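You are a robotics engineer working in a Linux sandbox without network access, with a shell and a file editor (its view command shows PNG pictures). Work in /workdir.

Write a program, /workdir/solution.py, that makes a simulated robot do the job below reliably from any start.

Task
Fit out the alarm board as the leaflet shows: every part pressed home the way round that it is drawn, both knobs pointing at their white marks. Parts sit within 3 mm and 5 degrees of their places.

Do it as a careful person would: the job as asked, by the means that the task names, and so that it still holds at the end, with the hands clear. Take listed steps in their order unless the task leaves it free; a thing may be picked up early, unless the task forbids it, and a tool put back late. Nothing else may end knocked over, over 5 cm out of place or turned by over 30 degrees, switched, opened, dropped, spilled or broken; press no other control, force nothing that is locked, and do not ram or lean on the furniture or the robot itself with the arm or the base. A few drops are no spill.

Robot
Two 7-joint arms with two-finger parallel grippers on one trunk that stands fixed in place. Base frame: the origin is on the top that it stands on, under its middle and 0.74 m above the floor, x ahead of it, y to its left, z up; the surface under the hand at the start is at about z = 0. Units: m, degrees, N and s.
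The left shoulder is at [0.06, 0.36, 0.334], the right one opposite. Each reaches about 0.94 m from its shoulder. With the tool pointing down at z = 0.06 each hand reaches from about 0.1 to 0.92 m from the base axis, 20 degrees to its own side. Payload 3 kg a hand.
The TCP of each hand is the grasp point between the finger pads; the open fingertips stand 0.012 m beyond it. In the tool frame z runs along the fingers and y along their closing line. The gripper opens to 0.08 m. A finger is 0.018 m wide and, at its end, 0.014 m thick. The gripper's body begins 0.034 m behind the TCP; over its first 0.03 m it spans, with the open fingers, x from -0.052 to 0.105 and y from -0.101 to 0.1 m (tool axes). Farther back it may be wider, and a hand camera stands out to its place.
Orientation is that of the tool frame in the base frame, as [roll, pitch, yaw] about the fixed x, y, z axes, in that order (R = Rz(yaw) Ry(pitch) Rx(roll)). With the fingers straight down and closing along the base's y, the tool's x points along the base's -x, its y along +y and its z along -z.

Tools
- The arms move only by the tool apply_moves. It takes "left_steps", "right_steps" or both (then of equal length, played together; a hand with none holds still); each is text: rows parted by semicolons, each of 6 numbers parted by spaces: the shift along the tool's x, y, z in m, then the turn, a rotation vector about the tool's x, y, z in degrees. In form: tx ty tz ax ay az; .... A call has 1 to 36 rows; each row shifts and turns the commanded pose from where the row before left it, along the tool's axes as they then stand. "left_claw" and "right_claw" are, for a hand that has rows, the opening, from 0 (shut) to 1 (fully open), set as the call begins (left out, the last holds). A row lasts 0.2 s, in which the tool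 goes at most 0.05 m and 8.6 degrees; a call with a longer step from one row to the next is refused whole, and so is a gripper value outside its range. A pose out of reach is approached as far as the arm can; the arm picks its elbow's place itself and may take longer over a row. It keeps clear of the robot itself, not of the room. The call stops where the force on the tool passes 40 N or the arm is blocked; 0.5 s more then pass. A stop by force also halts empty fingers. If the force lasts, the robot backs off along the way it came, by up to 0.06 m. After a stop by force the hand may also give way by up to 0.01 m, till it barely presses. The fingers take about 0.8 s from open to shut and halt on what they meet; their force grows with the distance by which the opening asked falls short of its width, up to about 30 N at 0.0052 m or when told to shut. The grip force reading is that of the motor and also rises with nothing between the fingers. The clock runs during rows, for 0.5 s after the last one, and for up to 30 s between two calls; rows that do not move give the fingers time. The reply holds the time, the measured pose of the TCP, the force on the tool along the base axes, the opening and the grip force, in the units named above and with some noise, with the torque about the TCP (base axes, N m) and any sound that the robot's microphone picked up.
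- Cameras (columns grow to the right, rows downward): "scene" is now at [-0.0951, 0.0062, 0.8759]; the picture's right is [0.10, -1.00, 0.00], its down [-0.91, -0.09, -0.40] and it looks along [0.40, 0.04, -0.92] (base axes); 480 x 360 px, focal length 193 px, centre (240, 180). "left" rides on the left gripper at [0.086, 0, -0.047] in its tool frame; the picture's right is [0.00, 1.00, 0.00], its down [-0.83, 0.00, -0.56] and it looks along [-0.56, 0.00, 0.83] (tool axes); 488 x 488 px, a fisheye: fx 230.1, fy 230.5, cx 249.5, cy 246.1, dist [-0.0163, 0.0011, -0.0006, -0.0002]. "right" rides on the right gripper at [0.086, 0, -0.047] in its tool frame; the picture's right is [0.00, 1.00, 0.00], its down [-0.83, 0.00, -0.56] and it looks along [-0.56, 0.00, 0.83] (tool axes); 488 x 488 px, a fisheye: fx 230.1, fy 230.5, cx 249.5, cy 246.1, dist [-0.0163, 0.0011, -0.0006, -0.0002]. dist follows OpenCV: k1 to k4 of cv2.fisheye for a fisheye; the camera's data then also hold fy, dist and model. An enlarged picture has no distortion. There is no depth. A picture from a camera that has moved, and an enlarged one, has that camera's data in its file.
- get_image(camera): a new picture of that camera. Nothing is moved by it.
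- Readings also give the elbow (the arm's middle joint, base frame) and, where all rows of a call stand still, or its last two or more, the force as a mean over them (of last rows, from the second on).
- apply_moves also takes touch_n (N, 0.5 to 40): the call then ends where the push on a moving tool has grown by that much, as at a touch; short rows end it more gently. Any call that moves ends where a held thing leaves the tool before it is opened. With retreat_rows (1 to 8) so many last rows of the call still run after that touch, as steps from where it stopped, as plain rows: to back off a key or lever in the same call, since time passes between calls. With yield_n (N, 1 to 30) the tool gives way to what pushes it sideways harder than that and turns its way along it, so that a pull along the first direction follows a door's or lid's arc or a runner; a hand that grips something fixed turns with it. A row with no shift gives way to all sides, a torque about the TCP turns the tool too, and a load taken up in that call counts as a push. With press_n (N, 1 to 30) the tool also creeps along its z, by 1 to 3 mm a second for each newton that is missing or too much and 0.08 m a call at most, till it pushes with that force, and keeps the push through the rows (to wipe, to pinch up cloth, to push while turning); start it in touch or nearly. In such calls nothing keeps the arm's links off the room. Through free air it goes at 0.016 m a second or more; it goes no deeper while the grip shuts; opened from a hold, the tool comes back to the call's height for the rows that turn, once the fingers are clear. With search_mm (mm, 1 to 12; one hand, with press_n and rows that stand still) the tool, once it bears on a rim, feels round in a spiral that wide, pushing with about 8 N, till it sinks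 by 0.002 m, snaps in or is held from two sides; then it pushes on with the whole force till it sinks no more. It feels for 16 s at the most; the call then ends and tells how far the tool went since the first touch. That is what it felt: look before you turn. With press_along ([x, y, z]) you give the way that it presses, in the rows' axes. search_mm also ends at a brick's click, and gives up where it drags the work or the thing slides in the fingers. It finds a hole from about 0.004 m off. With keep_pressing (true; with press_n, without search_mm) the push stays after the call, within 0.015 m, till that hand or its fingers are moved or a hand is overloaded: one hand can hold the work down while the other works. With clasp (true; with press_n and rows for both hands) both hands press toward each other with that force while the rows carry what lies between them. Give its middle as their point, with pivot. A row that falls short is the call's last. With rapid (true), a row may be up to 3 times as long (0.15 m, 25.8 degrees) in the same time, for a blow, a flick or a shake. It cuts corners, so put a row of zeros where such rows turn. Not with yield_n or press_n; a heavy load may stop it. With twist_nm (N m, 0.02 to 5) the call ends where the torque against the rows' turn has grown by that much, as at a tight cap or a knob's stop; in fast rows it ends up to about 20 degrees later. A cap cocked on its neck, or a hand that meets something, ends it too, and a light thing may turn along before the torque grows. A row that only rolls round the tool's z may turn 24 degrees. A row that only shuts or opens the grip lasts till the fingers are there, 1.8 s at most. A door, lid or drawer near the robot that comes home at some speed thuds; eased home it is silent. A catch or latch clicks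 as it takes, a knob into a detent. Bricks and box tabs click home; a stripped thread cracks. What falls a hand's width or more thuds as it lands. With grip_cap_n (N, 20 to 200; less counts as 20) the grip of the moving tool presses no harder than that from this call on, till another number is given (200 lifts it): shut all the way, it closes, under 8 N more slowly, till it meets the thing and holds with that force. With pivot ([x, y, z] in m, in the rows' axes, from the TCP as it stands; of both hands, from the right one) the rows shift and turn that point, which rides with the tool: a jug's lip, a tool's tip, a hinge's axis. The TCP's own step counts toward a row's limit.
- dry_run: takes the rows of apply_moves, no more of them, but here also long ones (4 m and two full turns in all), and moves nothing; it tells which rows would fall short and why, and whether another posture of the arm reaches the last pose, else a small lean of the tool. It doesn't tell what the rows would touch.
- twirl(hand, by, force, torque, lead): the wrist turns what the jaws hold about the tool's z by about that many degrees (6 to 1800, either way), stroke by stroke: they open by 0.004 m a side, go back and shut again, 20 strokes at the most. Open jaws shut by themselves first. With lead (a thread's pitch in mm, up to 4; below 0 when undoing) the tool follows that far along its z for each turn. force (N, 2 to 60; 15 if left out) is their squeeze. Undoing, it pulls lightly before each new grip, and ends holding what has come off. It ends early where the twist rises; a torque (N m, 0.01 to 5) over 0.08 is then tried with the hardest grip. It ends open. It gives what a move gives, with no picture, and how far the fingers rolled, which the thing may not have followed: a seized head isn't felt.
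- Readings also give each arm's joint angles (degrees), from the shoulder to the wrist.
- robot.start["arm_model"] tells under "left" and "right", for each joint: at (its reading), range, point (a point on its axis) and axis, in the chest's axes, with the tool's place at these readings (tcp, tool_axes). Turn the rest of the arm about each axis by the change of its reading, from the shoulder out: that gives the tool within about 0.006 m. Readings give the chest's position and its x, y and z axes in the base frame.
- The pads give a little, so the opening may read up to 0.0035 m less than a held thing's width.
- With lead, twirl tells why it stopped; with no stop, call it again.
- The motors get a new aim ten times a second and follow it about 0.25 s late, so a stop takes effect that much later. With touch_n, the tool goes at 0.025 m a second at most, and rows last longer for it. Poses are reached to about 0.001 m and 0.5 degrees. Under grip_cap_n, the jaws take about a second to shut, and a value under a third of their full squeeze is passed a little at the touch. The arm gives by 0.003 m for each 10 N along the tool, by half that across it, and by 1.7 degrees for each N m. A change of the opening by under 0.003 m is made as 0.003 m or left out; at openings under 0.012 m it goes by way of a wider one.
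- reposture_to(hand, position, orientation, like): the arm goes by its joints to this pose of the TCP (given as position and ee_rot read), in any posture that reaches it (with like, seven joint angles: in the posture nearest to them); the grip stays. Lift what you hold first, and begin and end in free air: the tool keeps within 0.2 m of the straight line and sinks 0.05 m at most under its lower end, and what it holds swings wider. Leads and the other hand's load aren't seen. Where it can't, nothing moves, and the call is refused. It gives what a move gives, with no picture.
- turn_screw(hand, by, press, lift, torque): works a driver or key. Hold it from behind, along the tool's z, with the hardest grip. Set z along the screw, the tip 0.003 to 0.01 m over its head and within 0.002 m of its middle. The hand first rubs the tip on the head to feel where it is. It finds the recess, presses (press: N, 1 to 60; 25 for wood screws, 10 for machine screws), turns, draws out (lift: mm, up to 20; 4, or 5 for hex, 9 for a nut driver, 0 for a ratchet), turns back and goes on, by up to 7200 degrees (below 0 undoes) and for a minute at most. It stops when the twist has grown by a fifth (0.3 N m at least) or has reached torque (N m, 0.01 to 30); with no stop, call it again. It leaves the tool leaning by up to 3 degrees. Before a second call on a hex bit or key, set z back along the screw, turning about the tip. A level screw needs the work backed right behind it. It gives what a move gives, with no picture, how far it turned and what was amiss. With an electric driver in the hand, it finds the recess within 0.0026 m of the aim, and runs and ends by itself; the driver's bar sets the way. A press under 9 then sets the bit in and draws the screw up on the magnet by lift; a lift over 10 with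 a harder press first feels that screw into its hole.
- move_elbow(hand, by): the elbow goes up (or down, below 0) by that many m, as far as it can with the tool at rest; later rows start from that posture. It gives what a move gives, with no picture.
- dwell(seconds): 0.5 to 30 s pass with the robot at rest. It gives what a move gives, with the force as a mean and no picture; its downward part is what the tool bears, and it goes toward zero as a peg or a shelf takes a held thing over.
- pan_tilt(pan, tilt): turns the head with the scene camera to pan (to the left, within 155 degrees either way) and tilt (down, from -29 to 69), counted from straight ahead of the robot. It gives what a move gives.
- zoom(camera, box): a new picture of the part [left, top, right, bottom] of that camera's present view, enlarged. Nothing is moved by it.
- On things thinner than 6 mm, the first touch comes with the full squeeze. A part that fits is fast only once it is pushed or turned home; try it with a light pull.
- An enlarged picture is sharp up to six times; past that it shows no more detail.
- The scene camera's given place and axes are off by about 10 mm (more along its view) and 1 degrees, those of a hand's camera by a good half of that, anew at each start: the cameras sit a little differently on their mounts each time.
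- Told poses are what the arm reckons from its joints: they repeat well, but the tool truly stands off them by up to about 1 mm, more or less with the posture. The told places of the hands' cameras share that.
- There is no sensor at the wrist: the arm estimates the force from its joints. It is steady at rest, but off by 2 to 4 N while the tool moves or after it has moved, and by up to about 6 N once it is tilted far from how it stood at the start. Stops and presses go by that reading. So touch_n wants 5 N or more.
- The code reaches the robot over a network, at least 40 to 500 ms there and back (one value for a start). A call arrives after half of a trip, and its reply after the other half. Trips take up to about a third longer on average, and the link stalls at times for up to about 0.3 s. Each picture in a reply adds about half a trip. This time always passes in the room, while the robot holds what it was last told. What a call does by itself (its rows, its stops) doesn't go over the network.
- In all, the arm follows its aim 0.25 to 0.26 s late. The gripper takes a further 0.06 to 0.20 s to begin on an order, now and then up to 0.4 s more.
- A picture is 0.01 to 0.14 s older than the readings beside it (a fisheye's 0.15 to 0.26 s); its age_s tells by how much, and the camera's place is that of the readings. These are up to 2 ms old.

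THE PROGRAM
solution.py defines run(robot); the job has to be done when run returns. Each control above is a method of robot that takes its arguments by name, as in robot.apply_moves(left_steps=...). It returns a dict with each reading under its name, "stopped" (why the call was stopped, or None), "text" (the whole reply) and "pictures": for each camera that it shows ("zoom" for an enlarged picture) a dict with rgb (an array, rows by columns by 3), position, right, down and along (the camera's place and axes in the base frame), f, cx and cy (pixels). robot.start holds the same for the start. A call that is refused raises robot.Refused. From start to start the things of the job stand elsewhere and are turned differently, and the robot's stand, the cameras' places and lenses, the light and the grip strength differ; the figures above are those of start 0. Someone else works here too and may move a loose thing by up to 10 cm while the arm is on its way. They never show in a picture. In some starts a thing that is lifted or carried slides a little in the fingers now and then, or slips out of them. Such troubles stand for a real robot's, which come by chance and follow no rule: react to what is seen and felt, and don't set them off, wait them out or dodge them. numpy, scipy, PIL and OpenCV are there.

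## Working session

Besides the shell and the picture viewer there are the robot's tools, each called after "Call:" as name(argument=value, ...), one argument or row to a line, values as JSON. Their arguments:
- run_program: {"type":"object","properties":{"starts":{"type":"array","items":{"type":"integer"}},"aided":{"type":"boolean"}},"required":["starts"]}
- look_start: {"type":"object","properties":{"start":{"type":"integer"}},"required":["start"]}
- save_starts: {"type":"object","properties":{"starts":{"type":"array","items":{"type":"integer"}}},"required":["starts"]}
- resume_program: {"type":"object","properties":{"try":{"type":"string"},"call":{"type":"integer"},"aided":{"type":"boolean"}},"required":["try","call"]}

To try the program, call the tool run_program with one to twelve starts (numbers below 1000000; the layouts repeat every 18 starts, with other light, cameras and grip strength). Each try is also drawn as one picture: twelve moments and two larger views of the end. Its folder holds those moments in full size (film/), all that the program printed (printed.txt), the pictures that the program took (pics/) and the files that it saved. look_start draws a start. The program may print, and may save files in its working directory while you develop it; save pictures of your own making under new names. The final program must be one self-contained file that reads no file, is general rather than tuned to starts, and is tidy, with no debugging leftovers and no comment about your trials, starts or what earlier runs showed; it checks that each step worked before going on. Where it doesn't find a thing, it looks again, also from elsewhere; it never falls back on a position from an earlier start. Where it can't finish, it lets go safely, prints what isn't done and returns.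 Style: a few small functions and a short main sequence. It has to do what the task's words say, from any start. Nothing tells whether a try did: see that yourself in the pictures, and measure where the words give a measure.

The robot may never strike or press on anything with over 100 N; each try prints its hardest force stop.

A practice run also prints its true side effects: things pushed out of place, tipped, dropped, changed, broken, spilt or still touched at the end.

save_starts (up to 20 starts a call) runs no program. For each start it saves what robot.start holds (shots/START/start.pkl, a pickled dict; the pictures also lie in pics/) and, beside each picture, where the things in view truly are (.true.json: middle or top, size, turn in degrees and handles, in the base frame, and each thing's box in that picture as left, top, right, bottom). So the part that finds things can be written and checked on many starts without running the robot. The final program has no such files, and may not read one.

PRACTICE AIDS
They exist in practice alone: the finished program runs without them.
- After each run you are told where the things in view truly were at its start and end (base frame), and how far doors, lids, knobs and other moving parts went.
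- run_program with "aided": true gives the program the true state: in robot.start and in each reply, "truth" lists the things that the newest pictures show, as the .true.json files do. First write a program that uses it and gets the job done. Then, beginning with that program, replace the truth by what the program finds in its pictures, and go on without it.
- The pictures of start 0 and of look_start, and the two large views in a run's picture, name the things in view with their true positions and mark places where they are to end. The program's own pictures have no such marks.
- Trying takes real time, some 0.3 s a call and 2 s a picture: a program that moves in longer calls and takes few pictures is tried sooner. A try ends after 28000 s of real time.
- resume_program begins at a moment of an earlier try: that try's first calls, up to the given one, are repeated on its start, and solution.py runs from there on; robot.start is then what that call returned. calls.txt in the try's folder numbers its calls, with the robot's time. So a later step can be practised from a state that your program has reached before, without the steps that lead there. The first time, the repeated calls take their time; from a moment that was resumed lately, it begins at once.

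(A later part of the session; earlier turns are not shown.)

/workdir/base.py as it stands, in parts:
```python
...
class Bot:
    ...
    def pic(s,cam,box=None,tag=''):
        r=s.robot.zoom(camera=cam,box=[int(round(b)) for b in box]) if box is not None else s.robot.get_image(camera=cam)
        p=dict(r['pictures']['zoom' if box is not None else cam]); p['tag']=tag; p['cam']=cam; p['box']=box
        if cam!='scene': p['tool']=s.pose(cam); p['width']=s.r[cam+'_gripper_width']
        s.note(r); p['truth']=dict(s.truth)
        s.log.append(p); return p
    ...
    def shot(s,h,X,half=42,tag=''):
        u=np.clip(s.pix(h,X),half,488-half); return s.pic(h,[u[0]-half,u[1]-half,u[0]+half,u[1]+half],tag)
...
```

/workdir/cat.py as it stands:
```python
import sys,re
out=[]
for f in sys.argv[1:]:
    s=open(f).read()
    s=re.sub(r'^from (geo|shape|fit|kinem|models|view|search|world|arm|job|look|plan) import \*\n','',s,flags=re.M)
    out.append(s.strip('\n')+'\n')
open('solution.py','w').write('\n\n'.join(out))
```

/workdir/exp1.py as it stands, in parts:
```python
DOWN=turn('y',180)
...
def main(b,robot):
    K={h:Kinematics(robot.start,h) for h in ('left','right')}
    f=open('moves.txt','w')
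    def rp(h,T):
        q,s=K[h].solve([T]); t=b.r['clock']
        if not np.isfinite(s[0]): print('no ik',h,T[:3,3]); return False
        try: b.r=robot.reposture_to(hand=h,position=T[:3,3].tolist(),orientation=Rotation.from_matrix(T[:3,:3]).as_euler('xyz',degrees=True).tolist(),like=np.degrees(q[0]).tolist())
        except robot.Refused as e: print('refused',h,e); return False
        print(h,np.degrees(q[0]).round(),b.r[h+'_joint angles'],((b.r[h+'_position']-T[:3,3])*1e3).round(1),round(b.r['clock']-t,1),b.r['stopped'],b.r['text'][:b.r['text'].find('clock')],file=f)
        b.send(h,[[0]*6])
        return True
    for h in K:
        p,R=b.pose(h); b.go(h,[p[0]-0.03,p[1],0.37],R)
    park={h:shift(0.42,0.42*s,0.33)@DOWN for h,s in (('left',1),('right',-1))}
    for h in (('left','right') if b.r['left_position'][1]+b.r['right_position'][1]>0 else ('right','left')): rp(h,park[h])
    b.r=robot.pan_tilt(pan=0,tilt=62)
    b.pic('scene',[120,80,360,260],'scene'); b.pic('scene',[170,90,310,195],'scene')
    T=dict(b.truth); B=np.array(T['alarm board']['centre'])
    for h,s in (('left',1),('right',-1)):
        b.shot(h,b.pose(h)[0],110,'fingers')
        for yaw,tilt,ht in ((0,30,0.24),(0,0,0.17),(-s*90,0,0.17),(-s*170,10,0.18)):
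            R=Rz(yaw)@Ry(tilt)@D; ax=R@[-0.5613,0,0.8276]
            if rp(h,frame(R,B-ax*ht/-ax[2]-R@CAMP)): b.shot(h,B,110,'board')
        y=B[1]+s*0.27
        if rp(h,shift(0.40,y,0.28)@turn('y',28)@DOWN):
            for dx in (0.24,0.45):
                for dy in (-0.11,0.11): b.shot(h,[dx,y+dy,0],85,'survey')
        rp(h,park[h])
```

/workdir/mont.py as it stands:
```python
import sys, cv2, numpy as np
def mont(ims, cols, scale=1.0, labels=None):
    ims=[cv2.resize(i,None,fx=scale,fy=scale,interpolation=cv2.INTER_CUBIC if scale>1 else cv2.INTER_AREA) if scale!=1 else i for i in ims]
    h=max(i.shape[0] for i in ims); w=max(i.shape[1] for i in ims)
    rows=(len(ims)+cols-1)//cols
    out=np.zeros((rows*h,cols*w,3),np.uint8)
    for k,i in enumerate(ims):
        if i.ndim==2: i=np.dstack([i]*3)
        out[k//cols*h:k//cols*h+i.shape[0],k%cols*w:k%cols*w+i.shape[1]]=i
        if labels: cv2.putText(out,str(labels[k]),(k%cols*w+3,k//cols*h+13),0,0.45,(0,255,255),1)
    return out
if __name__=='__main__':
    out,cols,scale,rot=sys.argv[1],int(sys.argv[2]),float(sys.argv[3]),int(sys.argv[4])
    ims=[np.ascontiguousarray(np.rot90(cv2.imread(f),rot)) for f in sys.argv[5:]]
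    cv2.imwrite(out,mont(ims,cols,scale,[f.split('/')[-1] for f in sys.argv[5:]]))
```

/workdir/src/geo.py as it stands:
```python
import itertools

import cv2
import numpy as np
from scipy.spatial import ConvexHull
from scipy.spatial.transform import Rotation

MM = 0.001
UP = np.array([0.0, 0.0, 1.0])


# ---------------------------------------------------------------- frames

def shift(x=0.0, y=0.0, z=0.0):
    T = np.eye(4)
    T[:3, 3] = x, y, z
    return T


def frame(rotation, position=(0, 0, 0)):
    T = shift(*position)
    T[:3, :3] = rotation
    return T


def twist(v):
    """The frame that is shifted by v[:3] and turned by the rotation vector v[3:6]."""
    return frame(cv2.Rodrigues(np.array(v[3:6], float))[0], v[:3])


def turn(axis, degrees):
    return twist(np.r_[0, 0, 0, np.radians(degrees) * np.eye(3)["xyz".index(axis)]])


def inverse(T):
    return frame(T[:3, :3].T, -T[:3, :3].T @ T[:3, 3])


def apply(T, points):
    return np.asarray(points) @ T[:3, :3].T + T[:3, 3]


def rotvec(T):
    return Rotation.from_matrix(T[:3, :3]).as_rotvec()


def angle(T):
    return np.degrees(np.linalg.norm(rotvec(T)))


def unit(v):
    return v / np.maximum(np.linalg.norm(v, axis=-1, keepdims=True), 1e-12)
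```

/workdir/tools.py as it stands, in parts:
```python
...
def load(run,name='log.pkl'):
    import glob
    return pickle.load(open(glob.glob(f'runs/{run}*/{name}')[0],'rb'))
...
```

Call:
run_program(
  starts=[1],
  aided=true,
)

```text
start 1: the program ran to its end; ended at 62 s after 48 calls; force stops 0; side effects: none; picture: runs/008_start1/film.png
truly, at the start (base frame, m): alarm board middle [0.312, 0.139, 0.016], turned 96.0 degrees; memory chip middle [0.29, 0.384, 0.011], turned 98.0 degrees; controller module middle [0.355, 0.338, 0.014], turned -90.0 degrees; blue relay middle [0.29, 0.446, 0.014], turned -145.0 degrees; round siren middle [0.309, -0.101, 0.017], turned -121.0 degrees; display module middle [0.425, 0.36, 0.014], turned -90.0 degrees; motion sensor middle [0.393, -0.034, 0.019], turned 14.0 degrees; smoke sensor middle [0.425, -0.155, 0.018], turned -90.0 degrees; green terminal block middle [0.394, -0.092, 0.013], turned 162.0 degrees; pointer knob middle [0.24, 0.486, 0.013], turned 114.0 degrees; pointer knob middle [0.267, 0.316, 0.013], turned -4.0 degrees; red key top middle [0.275, -0.063, 0.011], turned -162.0 degrees; yellow key top middle [0.23, -0.202, 0.011], turned 112.0 degrees; green key top middle [0.201, -0.144, 0.006], turned 116.0 degrees; alarm leaflet middle [0.623, 0.052, 0.133], turned -89.0 degrees; beige parts tray middle [0.355, 0.39, 0.007], turned -90.0 degrees
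truly, at the end (base frame, m): alarm board middle [0.312, 0.139, 0.016], turned 96.0 degrees; memory chip middle [0.29, 0.384, 0.011], turned 98.0 degrees; controller module middle [0.355, 0.338, 0.014], turned -90.0 degrees; blue relay middle [0.29, 0.446, 0.014], turned -145.0 degrees; round siren middle [0.309, -0.101, 0.017], turned -121.0 degrees; display module middle [0.425, 0.36, 0.014], turned -90.0 degrees; motion sensor middle [0.393, -0.034, 0.019], turned 14.0 degrees; smoke sensor middle [0.425, -0.155, 0.018], turned -90.0 degrees; green terminal block middle [0.394, -0.092, 0.013], turned 162.0 degrees; pointer knob middle [0.24, 0.486, 0.013], turned 114.0 degrees; pointer knob middle [0.267, 0.316, 0.013], turned -4.0 degrees; red key top middle [0.275, -0.063, 0.011], turned -162.0 degrees; yellow key top middle [0.23, -0.202, 0.011], turned 112.0 degrees; green key top middle [0.201, -0.144, 0.006], turned 116.0 degrees; yellow duster middle [0.328, -0.393, 0.016], its own corners [[0.414, -0.352, 0.001], [0.434, -0.432, 0.013], [0.223, -0.404, 0.001], [0.283, -0.322, 0.002]], 30% lying open; beige parts tray middle [0.355, 0.39, 0.007], turned -90.0 degrees
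no ik left [0.28270155 0.139      0.139     ]
```

```bash
cd /workdir; cat runs/008*/moves.txt; python3 -c "
from tools import *
L=load('008')
cv2.imwrite('tmp/a.png',mont([np.ascontiguousarray(np.rot90(p['rgb'][...,::-1],0 if p['cam']=='scene' else 2)) for p in L],5,0.75,[p['tag'] for p in L]))"
```

```text
left [ -9. -33.   0. 151.   0.  62.  -9.] [-9.1, -32.6, -0.3, 150.7, -0.3, 61.9, -9.2] [-0.2 -0.2 -0.7] 1.7 None 
right [ -9. -33.   0. 151.   0.  62.  -9.] [-8.9, -32.4, -0.4, 150.5, -0.3, 62.0, -9.2] [ 0.2  0.5 -0.5] 3.1 None 
left [ 32.  -1.  -1. 145.  17.  64.  20.] [27.5, -1.3, 3.5, 144.7, 17.0, 63.9, 19.9] [-0.4 -0.5 -0.2] 3.7 None 
left [ 49. -16. -14. 171.  -9.  25. -46.] [46.6, -15.9, -11.6, 171.0, -7.6, 24.6, -47.9] [ 0.3  0.1 -0.4] 3.1 None 
left [  51.  -12.  -14.  169.  -34.   18. -101.] [50.4, -12.0, -13.4, 169.6, -33.3, 18.2, -101.6] [ 0.1 -0.1  0.1] 2.8 None 
left [ -6. -14.  -0. 140.  -3.  82.  -5.] [-5.4, -14.2, -1.1, 139.8, -3.1, 82.3, -5.1] [ 0.   0.1 -0.4] 3.8 None 
left [ -9. -33.   0. 151.   0.  62.  -9.] [-8.8, -32.4, -0.8, 150.5, -0.3, 62.1, -9.0] [ 0.   0.4 -0.5] 3.8 None 
right [ 54.  26.  -1. 106.  26.  69.  39.] [54.1, 25.9, -0.8, 106.2, 25.5, 69.0, 39.5] [-0.3  0.2 -0.1] 3.3 None 
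right [ 66.  17.  -0. 128.   0.  35.  66.] [66.5, 16.7, -0.6, 128.1, 0.4, 35.2, 65.6] [0.4 0.2 0.8] 2.4 None 
right [ 62.  15.   0. 131.  -0.  34. -28.] [60.2, 15.1, 1.5, 130.8, -0.4, 34.2, -28.2] [-0.1 -0.  -0.4] 3.8 None 
right [ 68.  19.  -4. 127. -15.  33. -93.] [65.4, 18.6, -1.4, 126.8, -17.1, 33.1, -91.7] [ 0.3 -0.5  0.2] 3.0 None 
right [ 28.  -5.   0. 131.  13.  80.  23.] [27.8, -5.2, 0.2, 130.7, 13.1, 79.9, 22.8] [ 0.1 -0.3  0. ] 4.3 None 
right [ -9. -33.   0. 151.   0.  62.  -9.] [-8.8, -32.5, -0.7, 150.6, -0.2, 62.0, -9.4] [ 0.1 -0.2 -0.1] 4.3 None 
```

View /workdir/tmp/a.png

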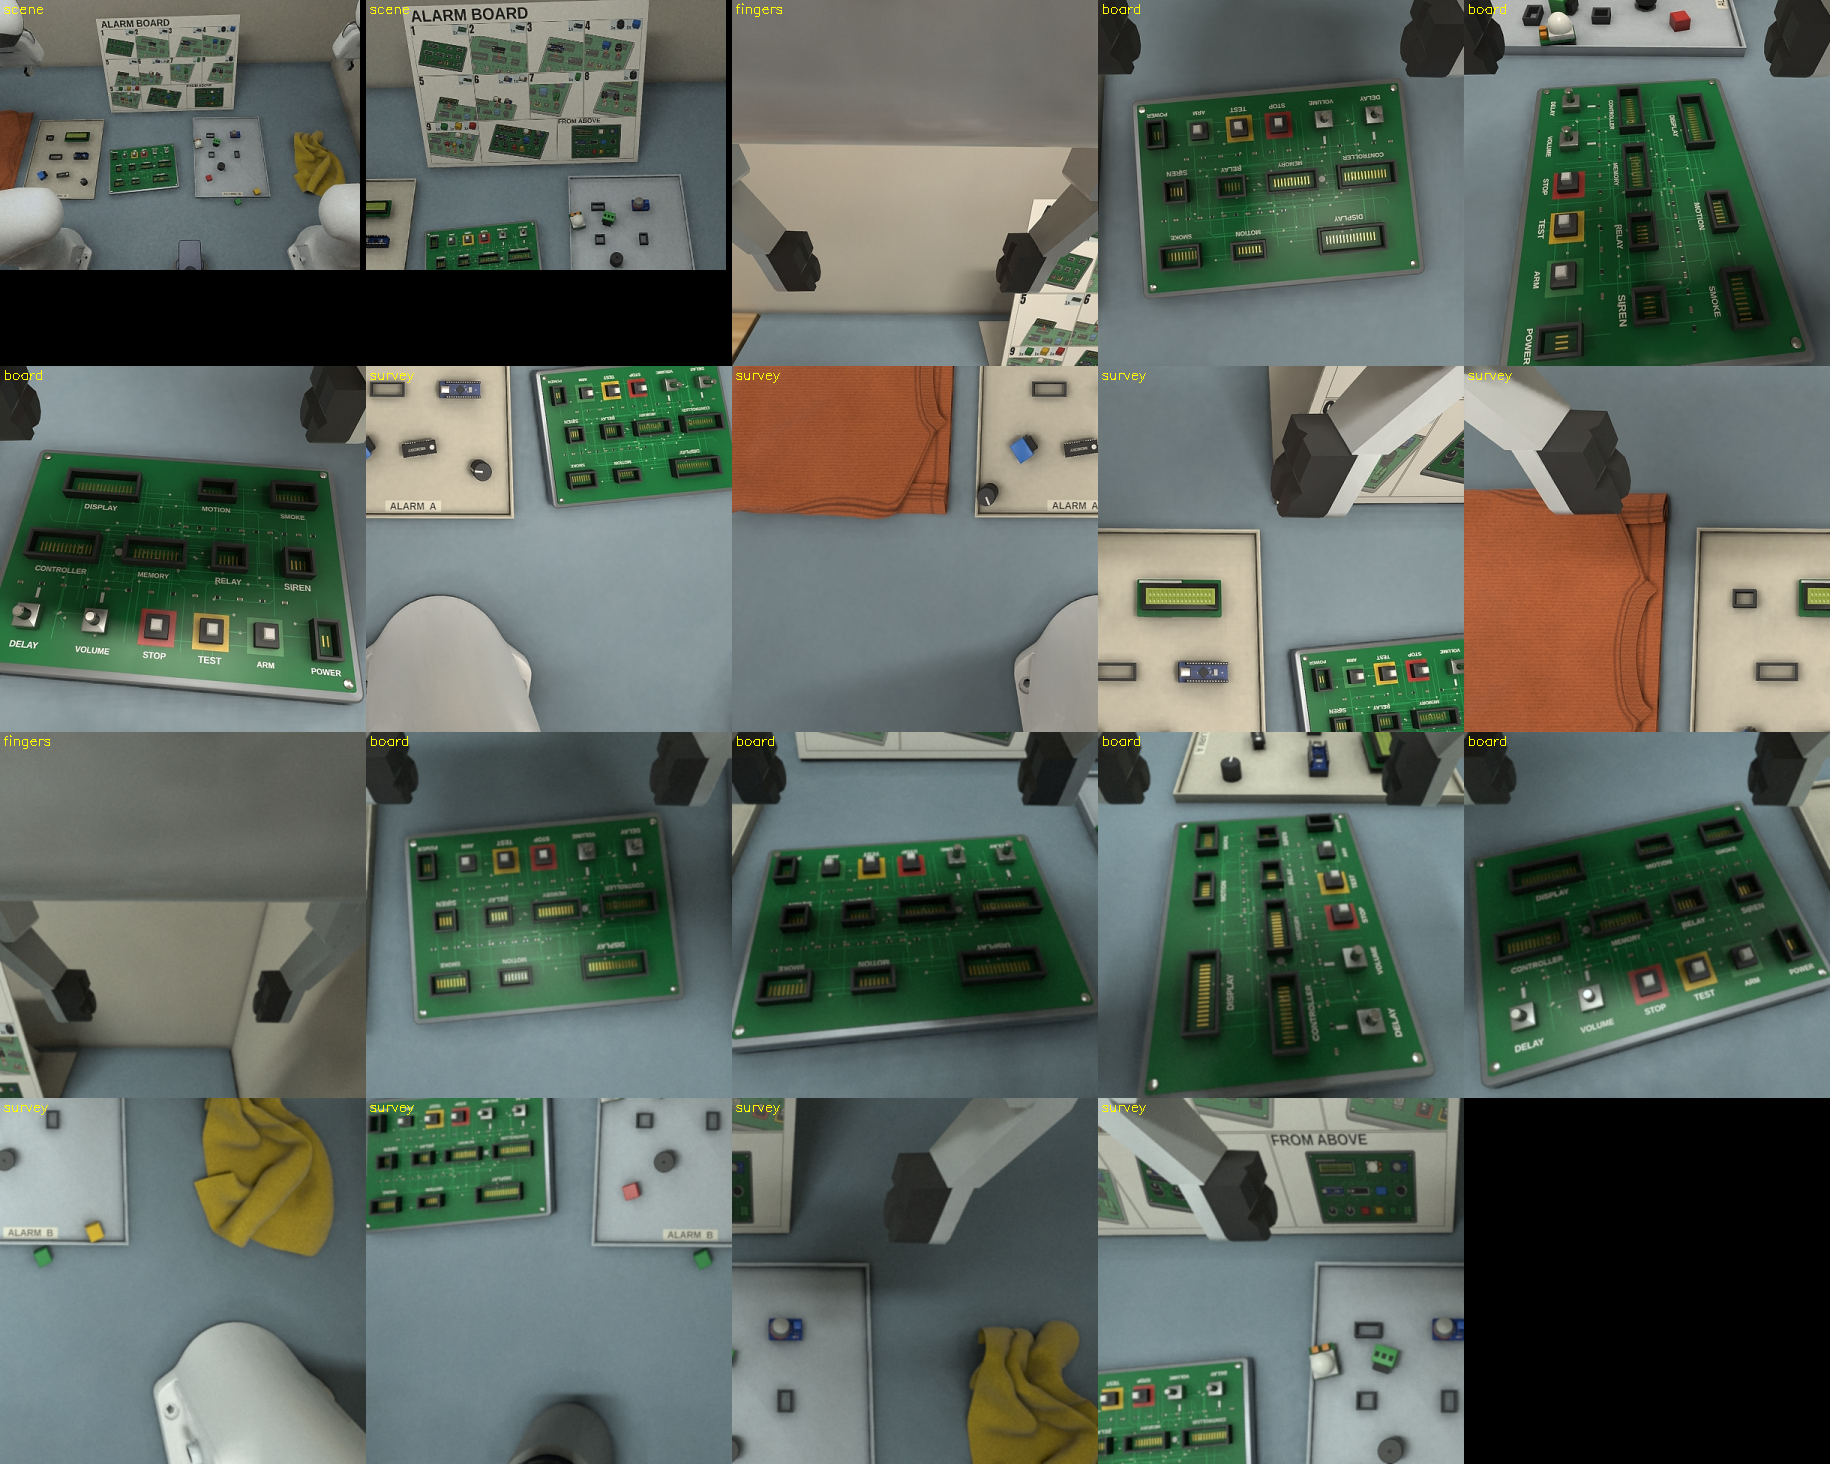

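```bash
cd /workdir
python3 - <<'EOF'
s=open('exp1.py').read()
s=s.replace("""    T=dict(b.truth); B=np.array(T['alarm board']['centre'])
""","""    T=dict(b.truth); B=np.array(T['alarm board']['centre']); p=b.log[0]
    for dx in (0.24,0.46):
        for dy in (0.3,0,-0.3):
            v=np.array([p['right'],p['down'],p['along']])@(np.array([dx,B[1]+dy,0])-p['position']); u=v[:2]/v[2]*193+[240,180]
            b.pic('scene',[u[0]-42,u[1]-31.5,u[0]+42,u[1]+31.5],'tile')
""")
s=s.replace("""            for dx in (0.24,0.45):
                for dy in (-0.11,0.11): b.shot(h,[dx,y+dy,0],85,'survey')
""","""            for dx in (0.26,0.44): b.shot(h,[dx,y,0],100,'survey')
        if rp(h,shift(0.42,y,0.2)@turn('z',-90*s)@DOWN):
            b.shot(h,[0.33,y,0],130,'survey')
""")
s=s.replace("b.pic('scene',[170,90,310,195],'scene')","b.pic('scene',[180,85,300,175],'scene')")
open('exp1.py','w').write(s)
EOF
python3 cat.py src/geo.py src/kinem.py base.py exp1.py
```

```text
(no output)
```

Call:
run_program(
  starts=[2,3,6,8,9,11,12,15,16,17],
  aided=true,
)

```text
start 2: the program ran to its end; ended at 71 s after 59 calls; force stops 0; side effects: none; picture: runs/009_start2/film.png
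truly, at the start (base frame, m): alarm board middle [0.335, -0.08, 0.016], turned -88.0 degrees; memory chip middle [0.297, 0.149, 0.011], turned -163.0 degrees; controller module middle [0.469, 0.269, 0.013], turned 146.0 degrees; blue relay middle [0.315, 0.07, 0.012], turned -15.0 degrees; round siren middle [0.321, -0.275, 0.017], turned -113.0 degrees; display module middle [0.425, 0.16, 0.014], turned -90.0 degrees; motion sensor middle [0.407, -0.275, 0.019], turned 0.0 degrees; smoke sensor middle [0.425, -0.355, 0.018], turned -90.0 degrees; green terminal block middle [0.407, -0.315, 0.013], turned -68.0 degrees; red key top middle [0.177, -0.338, 0.006], turned 76.0 degrees; yellow key top middle [0.252, -0.367, 0.011], turned -59.0 degrees; green key top middle [0.285, -0.275, 0.011], turned -90.0 degrees; alarm leaflet middle [0.62, -0.063, 0.133], turned -91.0 degrees; yellow duster middle [0.328, -0.593, 0.016], its own corners [[0.415, -0.551, 0.001], [0.434, -0.631, 0.013], [0.223, -0.604, 0.001], [0.283, -0.521, 0.002]], 30% lying open; grey parts tray middle [0.355, -0.33, 0.007], turned -90.0 degrees; beige parts tray middle [0.355, 0.19, 0.007], turned -90.0 degrees
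truly, at the end (base frame, m): alarm board middle [0.335, -0.08, 0.016], turned -88.0 degrees; memory chip middle [0.297, 0.149, 0.011], turned -163.0 degrees; controller module middle [0.469, 0.269, 0.013], turned 146.0 degrees; blue relay middle [0.315, 0.07, 0.012], turned -15.0 degrees; round siren middle [0.321, -0.275, 0.017], turned -113.0 degrees; display module middle [0.425, 0.16, 0.014], turned -90.0 degrees; motion sensor middle [0.407, -0.275, 0.019], turned 0.0 degrees; smoke sensor middle [0.425, -0.355, 0.018], turned -90.0 degrees; green terminal block middle [0.407, -0.315, 0.013], turned -68.0 degrees; red key top middle [0.177, -0.338, 0.006], turned 76.0 degrees; yellow key top middle [0.252, -0.367, 0.011], turned -59.0 degrees; green key top middle [0.285, -0.275, 0.011], turned -90.0 degrees; orange t-shirt middle [0.375, 0.467, 0.007], its own corners (two of the hem, then the upper outer ends) [[0.237, 0.334, 0.011], [0.512, 0.334, 0.011], [0.422, 0.442, 0.005], [0.327, 0.444, 0.005]], the middle of its top edge [0.375, 0.355, 0.006], 44% lying open; grey parts tray middle [0.355, -0.33, 0.007], turned -90.0 degrees; yellow duster middle [0.328, -0.593, 0.016], its own corners [[0.415, -0.551, 0.001], [0.434, -0.631, 0.013], [0.223, -0.604, 0.001], [0.283, -0.521, 0.002]], 30% lying open; beige parts tray middle [0.355, 0.19, 0.007], turned -90.0 degrees

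start 3: the program ran to its end; ended at 56 s after 59 calls; force stops 0; side effects: none; picture: runs/009_start3/film.png
truly, at the start (base frame, m): alarm board middle [0.334, 0.016, 0.016], turned -81.0 degrees; memory chip middle [0.294, 0.362, 0.011], turned -68.0 degrees; controller module middle [0.339, 0.28, 0.014], turned -126.0 degrees; blue relay middle [0.521, 0.294, 0.009], turned 137.0 degrees; round siren middle [0.357, -0.141, 0.017], turned 22.0 degrees; display module middle [0.428, 0.208, 0.014], turned -124.0 degrees; motion sensor middle [0.425, -0.175, 0.02], turned -90.0 degrees; smoke sensor middle [0.396, -0.226, 0.017], turned -95.0 degrees; green terminal block middle [0.327, -0.254, 0.013], turned 18.0 degrees; red key top middle [0.281, -0.27, 0.011], turned 162.0 degrees; green key top middle [0.285, -0.175, 0.011], turned -90.0 degrees; alarm leaflet middle [0.631, 0.002, 0.133], turned -90.0 degrees; grey parts tray middle [0.355, -0.23, 0.007], turned -90.0 degrees; beige parts tray middle [0.355, 0.29, 0.007], turned -90.0 degrees; orange t-shirt middle [0.374, 0.567, 0.007], its own corners (two of the hem, then the upper outer ends) [[0.237, 0.434, 0.011], [0.512, 0.434, 0.011], [0.422, 0.542, 0.005], [0.327, 0.544, 0.005]], the middle of its top edge [0.375, 0.455, 0.006], 44% lying open; yellow duster middle [0.328, -0.493, 0.016], its own corners [[0.415, -0.451, 0.001], [0.434, -0.531, 0.013], [0.223, -0.504, 0.001], [0.283, -0.421, 0.002]], 30% lying open
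truly, at the end (base frame, m): alarm board middle [0.334, 0.016, 0.016], turned -81.0 degrees; memory chip middle [0.294, 0.362, 0.011], turned -68.0 degrees; controller module middle [0.339, 0.28, 0.014], turned -126.0 degrees; blue relay middle [0.521, 0.294, 0.009], turned 137.0 degrees; round siren middle [0.357, -0.141, 0.017], turned 22.0 degrees; display module middle [0.428, 0.208, 0.014], turned -124.0 degrees; motion sensor middle [0.425, -0.175, 0.02], turned -90.0 degrees; smoke sensor middle [0.396, -0.226, 0.017], turned -95.0 degrees; green terminal block middle [0.327, -0.254, 0.013], turned 18.0 degrees; red key top middle [0.281, -0.27, 0.011], turned 162.0 degrees; yellow key top middle [0.206, -0.299, 0.006], turned -5.0 degrees; green key top middle [0.285, -0.175, 0.011], turned -90.0 degrees; yellow duster middle [0.328, -0.493, 0.016], its own corners [[0.415, -0.451, 0.001], [0.434, -0.531, 0.013], [0.223, -0.504, 0.001], [0.283, -0.421, 0.002]], 30% lying open; orange t-shirt middle [0.374, 0.567, 0.007], its own corners (two of the hem, then the upper outer ends) [[0.237, 0.434, 0.011], [0.512, 0.434, 0.011], [0.422, 0.542, 0.005], [0.327, 0.544, 0.005]], the middle of its top edge [0.375, 0.455, 0.006], 44% lying open; beige parts tray middle [0.355, 0.29, 0.007], turned -90.0 degrees; grey parts tray middle [0.355, -0.23, 0.007], turned -90.0 degrees

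start 6: the program ran to its end; ended at 66 s after 59 calls; force stops 0; side effects: none; picture: runs/009_start6/film.png
truly, at the start (base frame, m): alarm board middle [0.383, 0.089, 0.016], turned 94.0 degrees; memory chip middle [0.318, 0.289, 0.011], turned -111.0 degrees; controller module middle [0.305, 0.406, 0.013], turned -118.0 degrees; blue relay middle [0.563, 0.406, 0.009], turned 125.0 degrees; round siren middle [0.33, -0.15, 0.017], turned -68.0 degrees; display module middle [0.425, 0.31, 0.014], turned -90.0 degrees; motion sensor middle [0.397, -0.128, 0.019], turned 93.0 degrees; smoke sensor middle [0.425, -0.205, 0.018], turned -90.0 degrees; green terminal block middle [0.381, -0.208, 0.013], turned 164.0 degrees; pointer knob middle [0.253, 0.351, 0.013], turned 140.0 degrees; yellow key top middle [0.248, -0.275, 0.011], turned 71.0 degrees; green key top middle [0.23, -0.184, 0.011], turned -113.0 degrees; alarm leaflet middle [0.6, 0.099, 0.133], turned -89.0 degrees; grey parts tray middle [0.355, -0.18, 0.007], turned -90.0 degrees; beige parts tray middle [0.355, 0.34, 0.007], turned -90.0 degrees; orange t-shirt middle [0.374, 0.617, 0.007], its own corners (two of the hem, then the upper outer ends) [[0.237, 0.484, 0.011], [0.512, 0.484, 0.011], [0.422, 0.592, 0.005], [0.327, 0.594, 0.005]], the middle of its top edge [0.375, 0.505, 0.006], 44% lying open
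truly, at the end (base frame, m): alarm board middle [0.383, 0.089, 0.016], turned 94.0 degrees; memory chip middle [0.318, 0.289, 0.011], turned -111.0 degrees; controller module middle [0.305, 0.406, 0.013], turned -118.0 degrees; blue relay middle [0.563, 0.406, 0.009], turned 125.0 degrees; round siren middle [0.33, -0.15, 0.017], turned -68.0 degrees; display module middle [0.425, 0.31, 0.014], turned -90.0 degrees; motion sensor middle [0.397, -0.128, 0.019], turned 93.0 degrees; smoke sensor middle [0.425, -0.205, 0.018], turned -90.0 degrees; green terminal block middle [0.381, -0.208, 0.013], turned 164.0 degrees; red key top middle [0.159, -0.208, 0.006], turned -4.0 degrees; yellow key top middle [0.248, -0.275, 0.011], turned 71.0 degrees; green key top middle [0.23, -0.184, 0.011], turned -113.0 degrees; yellow duster middle [0.328, -0.443, 0.016], its own corners [[0.415, -0.401, 0.001], [0.434, -0.481, 0.013], [0.223, -0.454, 0.001], [0.283, -0.371, 0.002]], 30% lying open; beige parts tray middle [0.355, 0.34, 0.007], turned -90.0 degrees; orange t-shirt middle [0.374, 0.617, 0.007], its own corners (two of the hem, then the upper outer ends) [[0.237, 0.484, 0.011], [0.512, 0.484, 0.011], [0.422, 0.592, 0.005], [0.327, 0.594, 0.005]], the middle of its top edge [0.375, 0.505, 0.006], 44% lying open; grey parts tray middle [0.355, -0.18, 0.007], turned -90.0 degrees

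start 8: the program ran to its end; ended at 64 s after 59 calls; force stops 0; side effects: none; picture: runs/009_start8/film.png
truly, at the start (base frame, m): alarm board middle [0.357, -0.155, 0.016], turned -100.0 degrees; memory chip middle [0.469, 0.157, 0.011], turned -103.0 degrees; controller module middle [0.383, 0.0, 0.013], turned 178.0 degrees; blue relay middle [0.31, 0.157, 0.014], turned -101.0 degrees; round siren middle [0.348, -0.398, 0.017], turned 96.0 degrees; display module middle [0.421, 0.068, 0.014], turned -91.0 degrees; motion sensor middle [0.389, -0.36, 0.019], turned 103.0 degrees; smoke sensor middle [0.425, -0.455, 0.018], turned -90.0 degrees; green terminal block middle [0.355, -0.455, 0.018], turned -90.0 degrees; pointer knob middle [0.227, 0.162, 0.013], turned 114.0 degrees; pointer knob middle [0.281, 0.046, 0.013], turned -91.0 degrees; red key top middle [0.263, -0.511, 0.011], turned -166.0 degrees; yellow key top middle [0.239, -0.464, 0.011], turned 115.0 degrees; green key top middle [0.223, -0.553, 0.006], turned -167.0 degrees; grey parts tray middle [0.355, -0.43, 0.007], turned -90.0 degrees; alarm leaflet middle [0.633, -0.22, 0.133], turned -90.0 degrees
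truly, at the end (base frame, m): alarm board middle [0.357, -0.155, 0.016], turned -100.0 degrees; memory chip middle [0.469, 0.157, 0.011], turned -103.0 degrees; controller module middle [0.383, 0.0, 0.013], turned 178.0 degrees; blue relay middle [0.31, 0.157, 0.014], turned -101.0 degrees; round siren middle [0.348, -0.398, 0.017], turned 96.0 degrees; display module middle [0.421, 0.068, 0.014], turned -91.0 degrees; motion sensor middle [0.389, -0.36, 0.019], turned 103.0 degrees; smoke sensor middle [0.425, -0.455, 0.018], turned -90.0 degrees; green terminal block middle [0.355, -0.455, 0.018], turned -90.0 degrees; pointer knob middle [0.227, 0.162, 0.013], turned 114.0 degrees; pointer knob middle [0.281, 0.046, 0.013], turned -91.0 degrees; red key top middle [0.263, -0.511, 0.011], turned -166.0 degrees; yellow key top middle [0.239, -0.464, 0.011], turned 115.0 degrees; green key top middle [0.223, -0.553, 0.006], turned -167.0 degrees; orange t-shirt middle [0.375, 0.367, 0.007], its own corners (two of the hem, then the upper outer ends) [[0.237, 0.234, 0.011], [0.512, 0.234, 0.011], [0.422, 0.342, 0.005], [0.327, 0.344, 0.005]], the middle of its top edge [0.375, 0.255, 0.006], 44% lying open; grey parts tray middle [0.355, -0.43, 0.007], turned -90.0 degrees

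start 9: the program ran to its end; ended at 76 s after 59 calls; force stops 0; side effects: none; picture: runs/009_start9/film.png
truly, at the start (base frame, m): alarm board middle [0.265, 0.034, 0.016], turned -32.0 degrees; memory chip middle [0.409, 0.327, 0.011], turned -26.0 degrees; controller module middle [0.31, 0.238, 0.013], turned 34.0 degrees; blue relay middle [0.415, 0.414, 0.012], turned 158.0 degrees; round siren middle [0.366, -0.136, 0.017], turned 173.0 degrees; display module middle [0.437, 0.225, 0.014], turned -144.0 degrees; motion sensor middle [0.425, -0.175, 0.02], turned -90.0 degrees; smoke sensor middle [0.401, -0.227, 0.017], turned -156.0 degrees; green terminal block middle [0.306, -0.237, 0.013], turned -55.0 degrees; alarm leaflet middle [0.62, 0.083, 0.133], turned -87.0 degrees; beige parts tray middle [0.355, 0.29, 0.007], turned -90.0 degrees; orange t-shirt middle [0.375, 0.566, 0.007], its own corners (two of the hem, then the upper outer ends) [[0.237, 0.434, 0.011], [0.512, 0.433, 0.011], [0.422, 0.542, 0.005], [0.328, 0.544, 0.005]], the middle of its top edge [0.375, 0.455, 0.006], 44% lying open; grey parts tray middle [0.355, -0.23, 0.007], turned -90.0 degrees
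truly, at the end (base frame, m): alarm board middle [0.265, 0.034, 0.016], turned -32.0 degrees; memory chip middle [0.409, 0.327, 0.011], turned -26.0 degrees; controller module middle [0.31, 0.238, 0.013], turned 34.0 degrees; blue relay middle [0.415, 0.414, 0.012], turned 158.0 degrees; round siren middle [0.366, -0.136, 0.017], turned 173.0 degrees; display module middle [0.437, 0.225, 0.014], turned -144.0 degrees; motion sensor middle [0.425, -0.175, 0.02], turned -90.0 degrees; smoke sensor middle [0.401, -0.227, 0.017], turned -156.0 degrees; green terminal block middle [0.306, -0.237, 0.013], turned -55.0 degrees; red key top middle [0.25, -0.272, 0.011], turned -12.0 degrees; yellow key top middle [0.156, -0.232, 0.006], turned 151.0 degrees; green key top middle [0.282, -0.156, 0.011], turned -141.0 degrees; yellow duster middle [0.328, -0.493, 0.016], its own corners [[0.414, -0.452, 0.001], [0.434, -0.532, 0.013], [0.223, -0.504, 0.001], [0.283, -0.422, 0.002]], 30% lying open; orange t-shirt middle [0.375, 0.566, 0.007], its own corners (two of the hem, then the upper outer ends) [[0.237, 0.434, 0.011], [0.512, 0.433, 0.011], [0.422, 0.542, 0.005], [0.328, 0.544, 0.005]], the middle of its top edge [0.375, 0.455, 0.006], 44% lying open; beige parts tray middle [0.355, 0.29, 0.007], turned -90.0 degrees; grey parts tray middle [0.355, -0.23, 0.007], turned -90.0 degrees

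start 11: the program ran to its end; ended at 59 s after 59 calls; force stops 0; side effects: none; picture: runs/009_start11/film.png
truly, at the start (base frame, m): alarm board middle [0.315, -0.07, 0.016], turned -90.0 degrees; memory chip middle [0.401, 0.261, 0.011], turned 13.0 degrees; controller module middle [0.41, 0.308, 0.008], turned 180.0 degrees; blue relay middle [0.31, 0.314, 0.009], turned -1.0 degrees; round siren middle [0.355, -0.216, 0.017], turned 180.0 degrees; display module middle [0.427, 0.193, 0.013], turned 165.0 degrees; motion sensor middle [0.434, -0.175, 0.013], turned -164.0 degrees; smoke sensor middle [0.316, -0.314, 0.017], turned -133.0 degrees; green terminal block middle [0.377, -0.32, 0.013], turned 28.0 degrees; pointer knob middle [0.231, 0.104, 0.013], turned 141.0 degrees; red key top middle [0.258, -0.344, 0.011], turned -66.0 degrees; yellow key top middle [0.283, -0.402, 0.011], turned -52.0 degrees; green key top middle [0.285, -0.255, 0.011], turned -90.0 degrees; alarm leaflet middle [0.624, -0.114, 0.133], turned -88.0 degrees; beige parts tray middle [0.333, 0.179, 0.007], turned -89.0 degrees; grey parts tray middle [0.355, -0.31, 0.007], turned -90.0 degrees
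truly, at the end (base frame, m): alarm board middle [0.315, -0.07, 0.016], turned -90.0 degrees; memory chip middle [0.401, 0.261, 0.011], turned 13.0 degrees; controller module middle [0.41, 0.308, 0.008], turned 180.0 degrees; blue relay middle [0.31, 0.314, 0.009], turned -1.0 degrees; round siren middle [0.355, -0.216, 0.017], turned 180.0 degrees; display module middle [0.427, 0.193, 0.013], turned 165.0 degrees; motion sensor middle [0.434, -0.175, 0.013], turned -164.0 degrees; smoke sensor middle [0.316, -0.314, 0.017], turned -133.0 degrees; green terminal block middle [0.377, -0.32, 0.013], turned 28.0 degrees; pointer knob middle [0.231, 0.104, 0.013], turned 141.0 degrees; red key top middle [0.258, -0.344, 0.011], turned -66.0 degrees; yellow key top middle [0.283, -0.402, 0.011], turned -52.0 degrees; green key top middle [0.285, -0.255, 0.011], turned -90.0 degrees; orange t-shirt middle [0.375, 0.467, 0.007], its own corners (two of the hem, then the upper outer ends) [[0.237, 0.334, 0.011], [0.512, 0.334, 0.011], [0.422, 0.442, 0.005], [0.327, 0.444, 0.005]], the middle of its top edge [0.375, 0.355, 0.006], 44% lying open; grey parts tray middle [0.355, -0.31, 0.007], turned -90.0 degrees; yellow duster middle [0.328, -0.593, 0.016], its own corners [[0.415, -0.551, 0.001], [0.434, -0.631, 0.013], [0.223, -0.604, 0.001], [0.283, -0.521, 0.002]], 30% lying open

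start 12: the program ran to its end; ended at 69 s after 59 calls; force stops 0; side effects: none; picture: runs/009_start12/film.png
truly, at the start (base frame, m): alarm board middle [0.26, 0.02, 0.016], turned -10.0 degrees; memory chip middle [0.322, 0.362, 0.011], turned -179.0 degrees; controller module middle [0.407, 0.233, 0.014], turned -72.0 degrees; blue relay middle [0.469, 0.293, 0.014], turned 177.0 degrees; round siren middle [0.371, -0.207, 0.017], turned -127.0 degrees; display module middle [0.411, 0.326, 0.014], turned -65.0 degrees; motion sensor middle [0.309, -0.162, 0.019], turned -3.0 degrees; smoke sensor middle [0.331, -0.086, 0.01], turned -1.0 degrees; green terminal block middle [0.355, -0.255, 0.018], turned -90.0 degrees; pointer knob middle [0.251, 0.239, 0.013], turned 62.0 degrees; alarm leaflet middle [0.607, 0.04, 0.133], turned -88.0 degrees; beige parts tray middle [0.355, 0.29, 0.007], turned -90.0 degrees; grey parts tray middle [0.355, -0.23, 0.007], turned -90.0 degrees; orange t-shirt middle [0.375, 0.566, 0.007], its own corners (two of the hem, then the upper outer ends) [[0.237, 0.434, 0.011], [0.512, 0.433, 0.011], [0.422, 0.542, 0.005], [0.328, 0.544, 0.005]], the middle of its top edge [0.375, 0.455, 0.006], 44% lying open
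truly, at the end (base frame, m): alarm board middle [0.26, 0.02, 0.016], turned -10.0 degrees; memory chip middle [0.322, 0.362, 0.011], turned -179.0 degrees; controller module middle [0.407, 0.233, 0.014], turned -72.0 degrees; blue relay middle [0.469, 0.293, 0.014], turned 177.0 degrees; round siren middle [0.371, -0.207, 0.017], turned -127.0 degrees; display module middle [0.411, 0.326, 0.014], turned -65.0 degrees; motion sensor middle [0.309, -0.162, 0.019], turned -3.0 degrees; smoke sensor middle [0.331, -0.086, 0.01], turned -1.0 degrees; green terminal block middle [0.355, -0.255, 0.018], turned -90.0 degrees; pointer knob middle [0.251, 0.239, 0.013], turned 62.0 degrees; red key top middle [0.148, -0.23, 0.006], turned -150.0 degrees; yellow key top middle [0.238, -0.355, 0.006], turned 151.0 degrees; green key top middle [0.238, -0.282, 0.011], turned 120.0 degrees; yellow duster middle [0.328, -0.493, 0.016], its own corners [[0.414, -0.452, 0.001], [0.434, -0.532, 0.013], [0.223, -0.504, 0.001], [0.283, -0.422, 0.002]], 30% lying open; orange t-shirt middle [0.375, 0.566, 0.007], its own corners (two of the hem, then the upper outer ends) [[0.237, 0.434, 0.011], [0.512, 0.433, 0.011], [0.422, 0.542, 0.005], [0.328, 0.544, 0.005]], the middle of its top edge [0.375, 0.455, 0.006], 44% lying open; beige parts tray middle [0.355, 0.29, 0.007], turned -90.0 degrees

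start 15: the program ran to its end; ended at 74 s after 59 calls; force stops 0; side effects: none; picture: runs/009_start15/film.png
truly, at the start (base frame, m): alarm board middle [0.252, -0.004, 0.016], turned -12.0 degrees; controller module middle [0.275, 0.327, 0.013], turned 160.0 degrees; blue relay middle [0.406, 0.262, 0.014], turned -7.0 degrees; round siren middle [0.354, -0.14, 0.012], turned -37.0 degrees; display module middle [0.359, 0.212, 0.014], turned -93.0 degrees; motion sensor middle [0.257, -0.139, 0.014], turned -170.0 degrees; smoke sensor middle [0.32, -0.271, 0.017], turned -54.0 degrees; green terminal block middle [0.318, -0.184, 0.014], turned -105.0 degrees; alarm leaflet middle [0.562, -0.01, 0.133], turned -86.0 degrees; grey parts tray middle [0.305, -0.28, 0.007], turned -90.0 degrees; beige parts tray middle [0.291, 0.245, 0.007], turned -93.0 degrees
truly, at the end (base frame, m): alarm board middle [0.252, -0.004, 0.016], turned -12.0 degrees; controller module middle [0.275, 0.327, 0.013], turned 160.0 degrees; blue relay middle [0.406, 0.262, 0.014], turned -7.0 degrees; round siren middle [0.354, -0.14, 0.012], turned -37.0 degrees; display module middle [0.359, 0.212, 0.014], turned -93.0 degrees; motion sensor middle [0.257, -0.139, 0.014], turned -170.0 degrees; smoke sensor middle [0.32, -0.271, 0.017], turned -54.0 degrees; green terminal block middle [0.318, -0.184, 0.014], turned -105.0 degrees; red key top middle [0.231, -0.195, 0.011], turned -7.0 degrees; yellow key top middle [0.234, -0.258, 0.011], turned 92.0 degrees; green key top middle [0.207, -0.347, 0.011], turned 100.0 degrees; orange t-shirt middle [0.325, 0.516, 0.007], its own corners (two of the hem, then the upper outer ends) [[0.187, 0.384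, 0.011], [0.462, 0.383, 0.011], [0.372, 0.492, 0.005], [0.278, 0.494, 0.005]], the middle of its top edge [0.325, 0.405, 0.006], 44% lying open; yellow duster middle [0.278, -0.543, 0.016], its own corners [[0.364, -0.502, 0.001], [0.384, -0.582, 0.013], [0.173, -0.554, 0.001], [0.233, -0.472, 0.002]], 30% lying open; grey parts tray middle [0.305, -0.28, 0.007], turned -90.0 degrees; beige parts tray middle [0.291, 0.245, 0.007], turned -93.0 degrees

start 16: the program ran to its end; ended at 58 s after 59 calls; force stops 0; side effects: none; picture: runs/009_start16/film.png
truly, at the start (base frame, m): alarm board middle [0.352, 0.152, 0.016], turned -180.0 degrees; memory chip middle [0.467, 0.352, 0.011], turned -2.0 degrees; controller module middle [0.409, 0.313, 0.013], turned -163.0 degrees; blue relay middle [0.4, 0.481, 0.014], turned 150.0 degrees; round siren middle [0.353, -0.056, 0.017], turned 98.0 degrees; display module middle [0.42, 0.396, 0.014], turned -2.0 degrees; motion sensor middle [0.344, 0.016, 0.014], turned 159.0 degrees; smoke sensor middle [0.429, 0.008, 0.012], turned -56.0 degrees; green terminal block middle [0.35, -0.101, 0.013], turned -95.0 degrees; pointer knob middle [0.272, 0.485, 0.013], turned 138.0 degrees; pointer knob middle [0.257, 0.343, 0.013], turned 44.0 degrees; yellow key top middle [0.241, -0.226, 0.011], turned 149.0 degrees; green key top middle [0.23, -0.17, 0.011], turned 22.0 degrees; beige parts tray middle [0.355, 0.39, 0.007], turned -90.0 degrees; alarm leaflet middle [0.596, 0.121, 0.133], turned -90.0 degrees; orange t-shirt middle [0.375, 0.666, 0.007], its own corners (two of the hem, then the upper outer ends) [[0.237, 0.534, 0.011], [0.512, 0.533, 0.011], [0.422, 0.642, 0.005], [0.328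, 0.644, 0.005]], the middle of its top edge [0.375, 0.555, 0.006], 44% lying open
truly, at the end (base frame, m): alarm board middle [0.352, 0.152, 0.016], turned -180.0 degrees; memory chip middle [0.467, 0.352, 0.011], turned -2.0 degrees; controller module middle [0.409, 0.313, 0.013], turned -163.0 degrees; blue relay middle [0.4, 0.481, 0.014], turned 150.0 degrees; round siren middle [0.353, -0.056, 0.017], turned 98.0 degrees; display module middle [0.42, 0.396, 0.014], turned -2.0 degrees; motion sensor middle [0.344, 0.016, 0.014], turned 159.0 degrees; smoke sensor middle [0.429, 0.008, 0.012], turned -56.0 degrees; green terminal block middle [0.35, -0.101, 0.013], turned -95.0 degrees; pointer knob middle [0.272, 0.485, 0.013], turned 138.0 degrees; pointer knob middle [0.257, 0.343, 0.013], turned 44.0 degrees; red key top middle [0.14, -0.181, 0.006], turned -132.0 degrees; yellow key top middle [0.241, -0.226, 0.011], turned 149.0 degrees; green key top middle [0.23, -0.17, 0.011], turned 22.0 degrees; yellow duster middle [0.328, -0.393, 0.016], its own corners [[0.414, -0.352, 0.001], [0.434, -0.432, 0.013], [0.223, -0.404, 0.001], [0.283, -0.322, 0.002]], 30% lying open; beige parts tray middle [0.355, 0.39, 0.007], turned -90.0 degrees

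start 17: the program ran to its end; ended at 52 s after 53 calls; force stops 0; side effects: none; picture: runs/009_start17/film.png
truly, at the start (base frame, m): alarm board middle [0.329, -0.171, 0.016], turned -81.0 degrees; memory chip middle [0.471, 0.163, 0.011], turned 80.0 degrees; controller module middle [0.378, 0.125, 0.013], turned -92.0 degrees; blue relay middle [0.318, -0.002, 0.014], turned 151.0 degrees; round siren middle [0.334, -0.35, 0.017], turned -116.0 degrees; display module middle [0.433, 0.006, 0.014], turned 137.0 degrees; motion sensor middle [0.426, -0.337, 0.019], turned 0.0 degrees; smoke sensor middle [0.332, -0.403, 0.017], turned -63.0 degrees; green terminal block middle [0.406, -0.383, 0.013], turned 95.0 degrees; pointer knob middle [0.283, 0.059, 0.013], turned 66.0 degrees; red key top middle [0.161, -0.503, 0.006], turned -97.0 degrees; yellow key top middle [0.245, -0.511, 0.011], turned 68.0 degrees; green key top middle [0.153, -0.452, 0.006], turned -136.0 degrees; alarm leaflet middle [0.617, -0.104, 0.133], turned -90.0 degrees; grey parts tray middle [0.355, -0.43, 0.007], turned -90.0 degrees; yellow duster middle [0.328, -0.693, 0.016], its own corners [[0.414, -0.652, 0.001], [0.434, -0.732, 0.013], [0.223, -0.704, 0.001], [0.283, -0.622, 0.002]], 30% lying open
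truly, at the end (base frame, m): alarm board middle [0.329, -0.171, 0.016], turned -81.0 degrees; memory chip middle [0.471, 0.163, 0.011], turned 80.0 degrees; controller module middle [0.378, 0.125, 0.013], turned -92.0 degrees; blue relay middle [0.318, -0.002, 0.014], turned 151.0 degrees; round siren middle [0.334, -0.35, 0.017], turned -116.0 degrees; display module middle [0.433, 0.006, 0.014], turned 137.0 degrees; motion sensor middle [0.426, -0.337, 0.019], turned 0.0 degrees; smoke sensor middle [0.332, -0.403, 0.017], turned -63.0 degrees; green terminal block middle [0.406, -0.383, 0.013], turned 95.0 degrees; pointer knob middle [0.204, 0.075, 0.008], turned 82.0 degrees; pointer knob middle [0.283, 0.059, 0.013], turned 66.0 degrees; red key top middle [0.161, -0.503, 0.006], turned -97.0 degrees; yellow key top middle [0.245, -0.511, 0.011], turned 68.0 degrees; green key top middle [0.153, -0.452, 0.006], turned -136.0 degrees; orange t-shirt middle [0.375, 0.366, 0.007], its own corners (two of the hem, then the upper outer ends) [[0.237, 0.234, 0.011], [0.512, 0.233, 0.011], [0.422, 0.342, 0.005], [0.328, 0.344, 0.005]], the middle of its top edge [0.375, 0.255, 0.006], 44% lying open; grey parts tray middle [0.355, -0.43, 0.007], turned -90.0 degrees
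no ik right [ 0.29970155 -0.171       0.139     ]
no ik right [ 0.329      -0.20029845  0.139     ]
```

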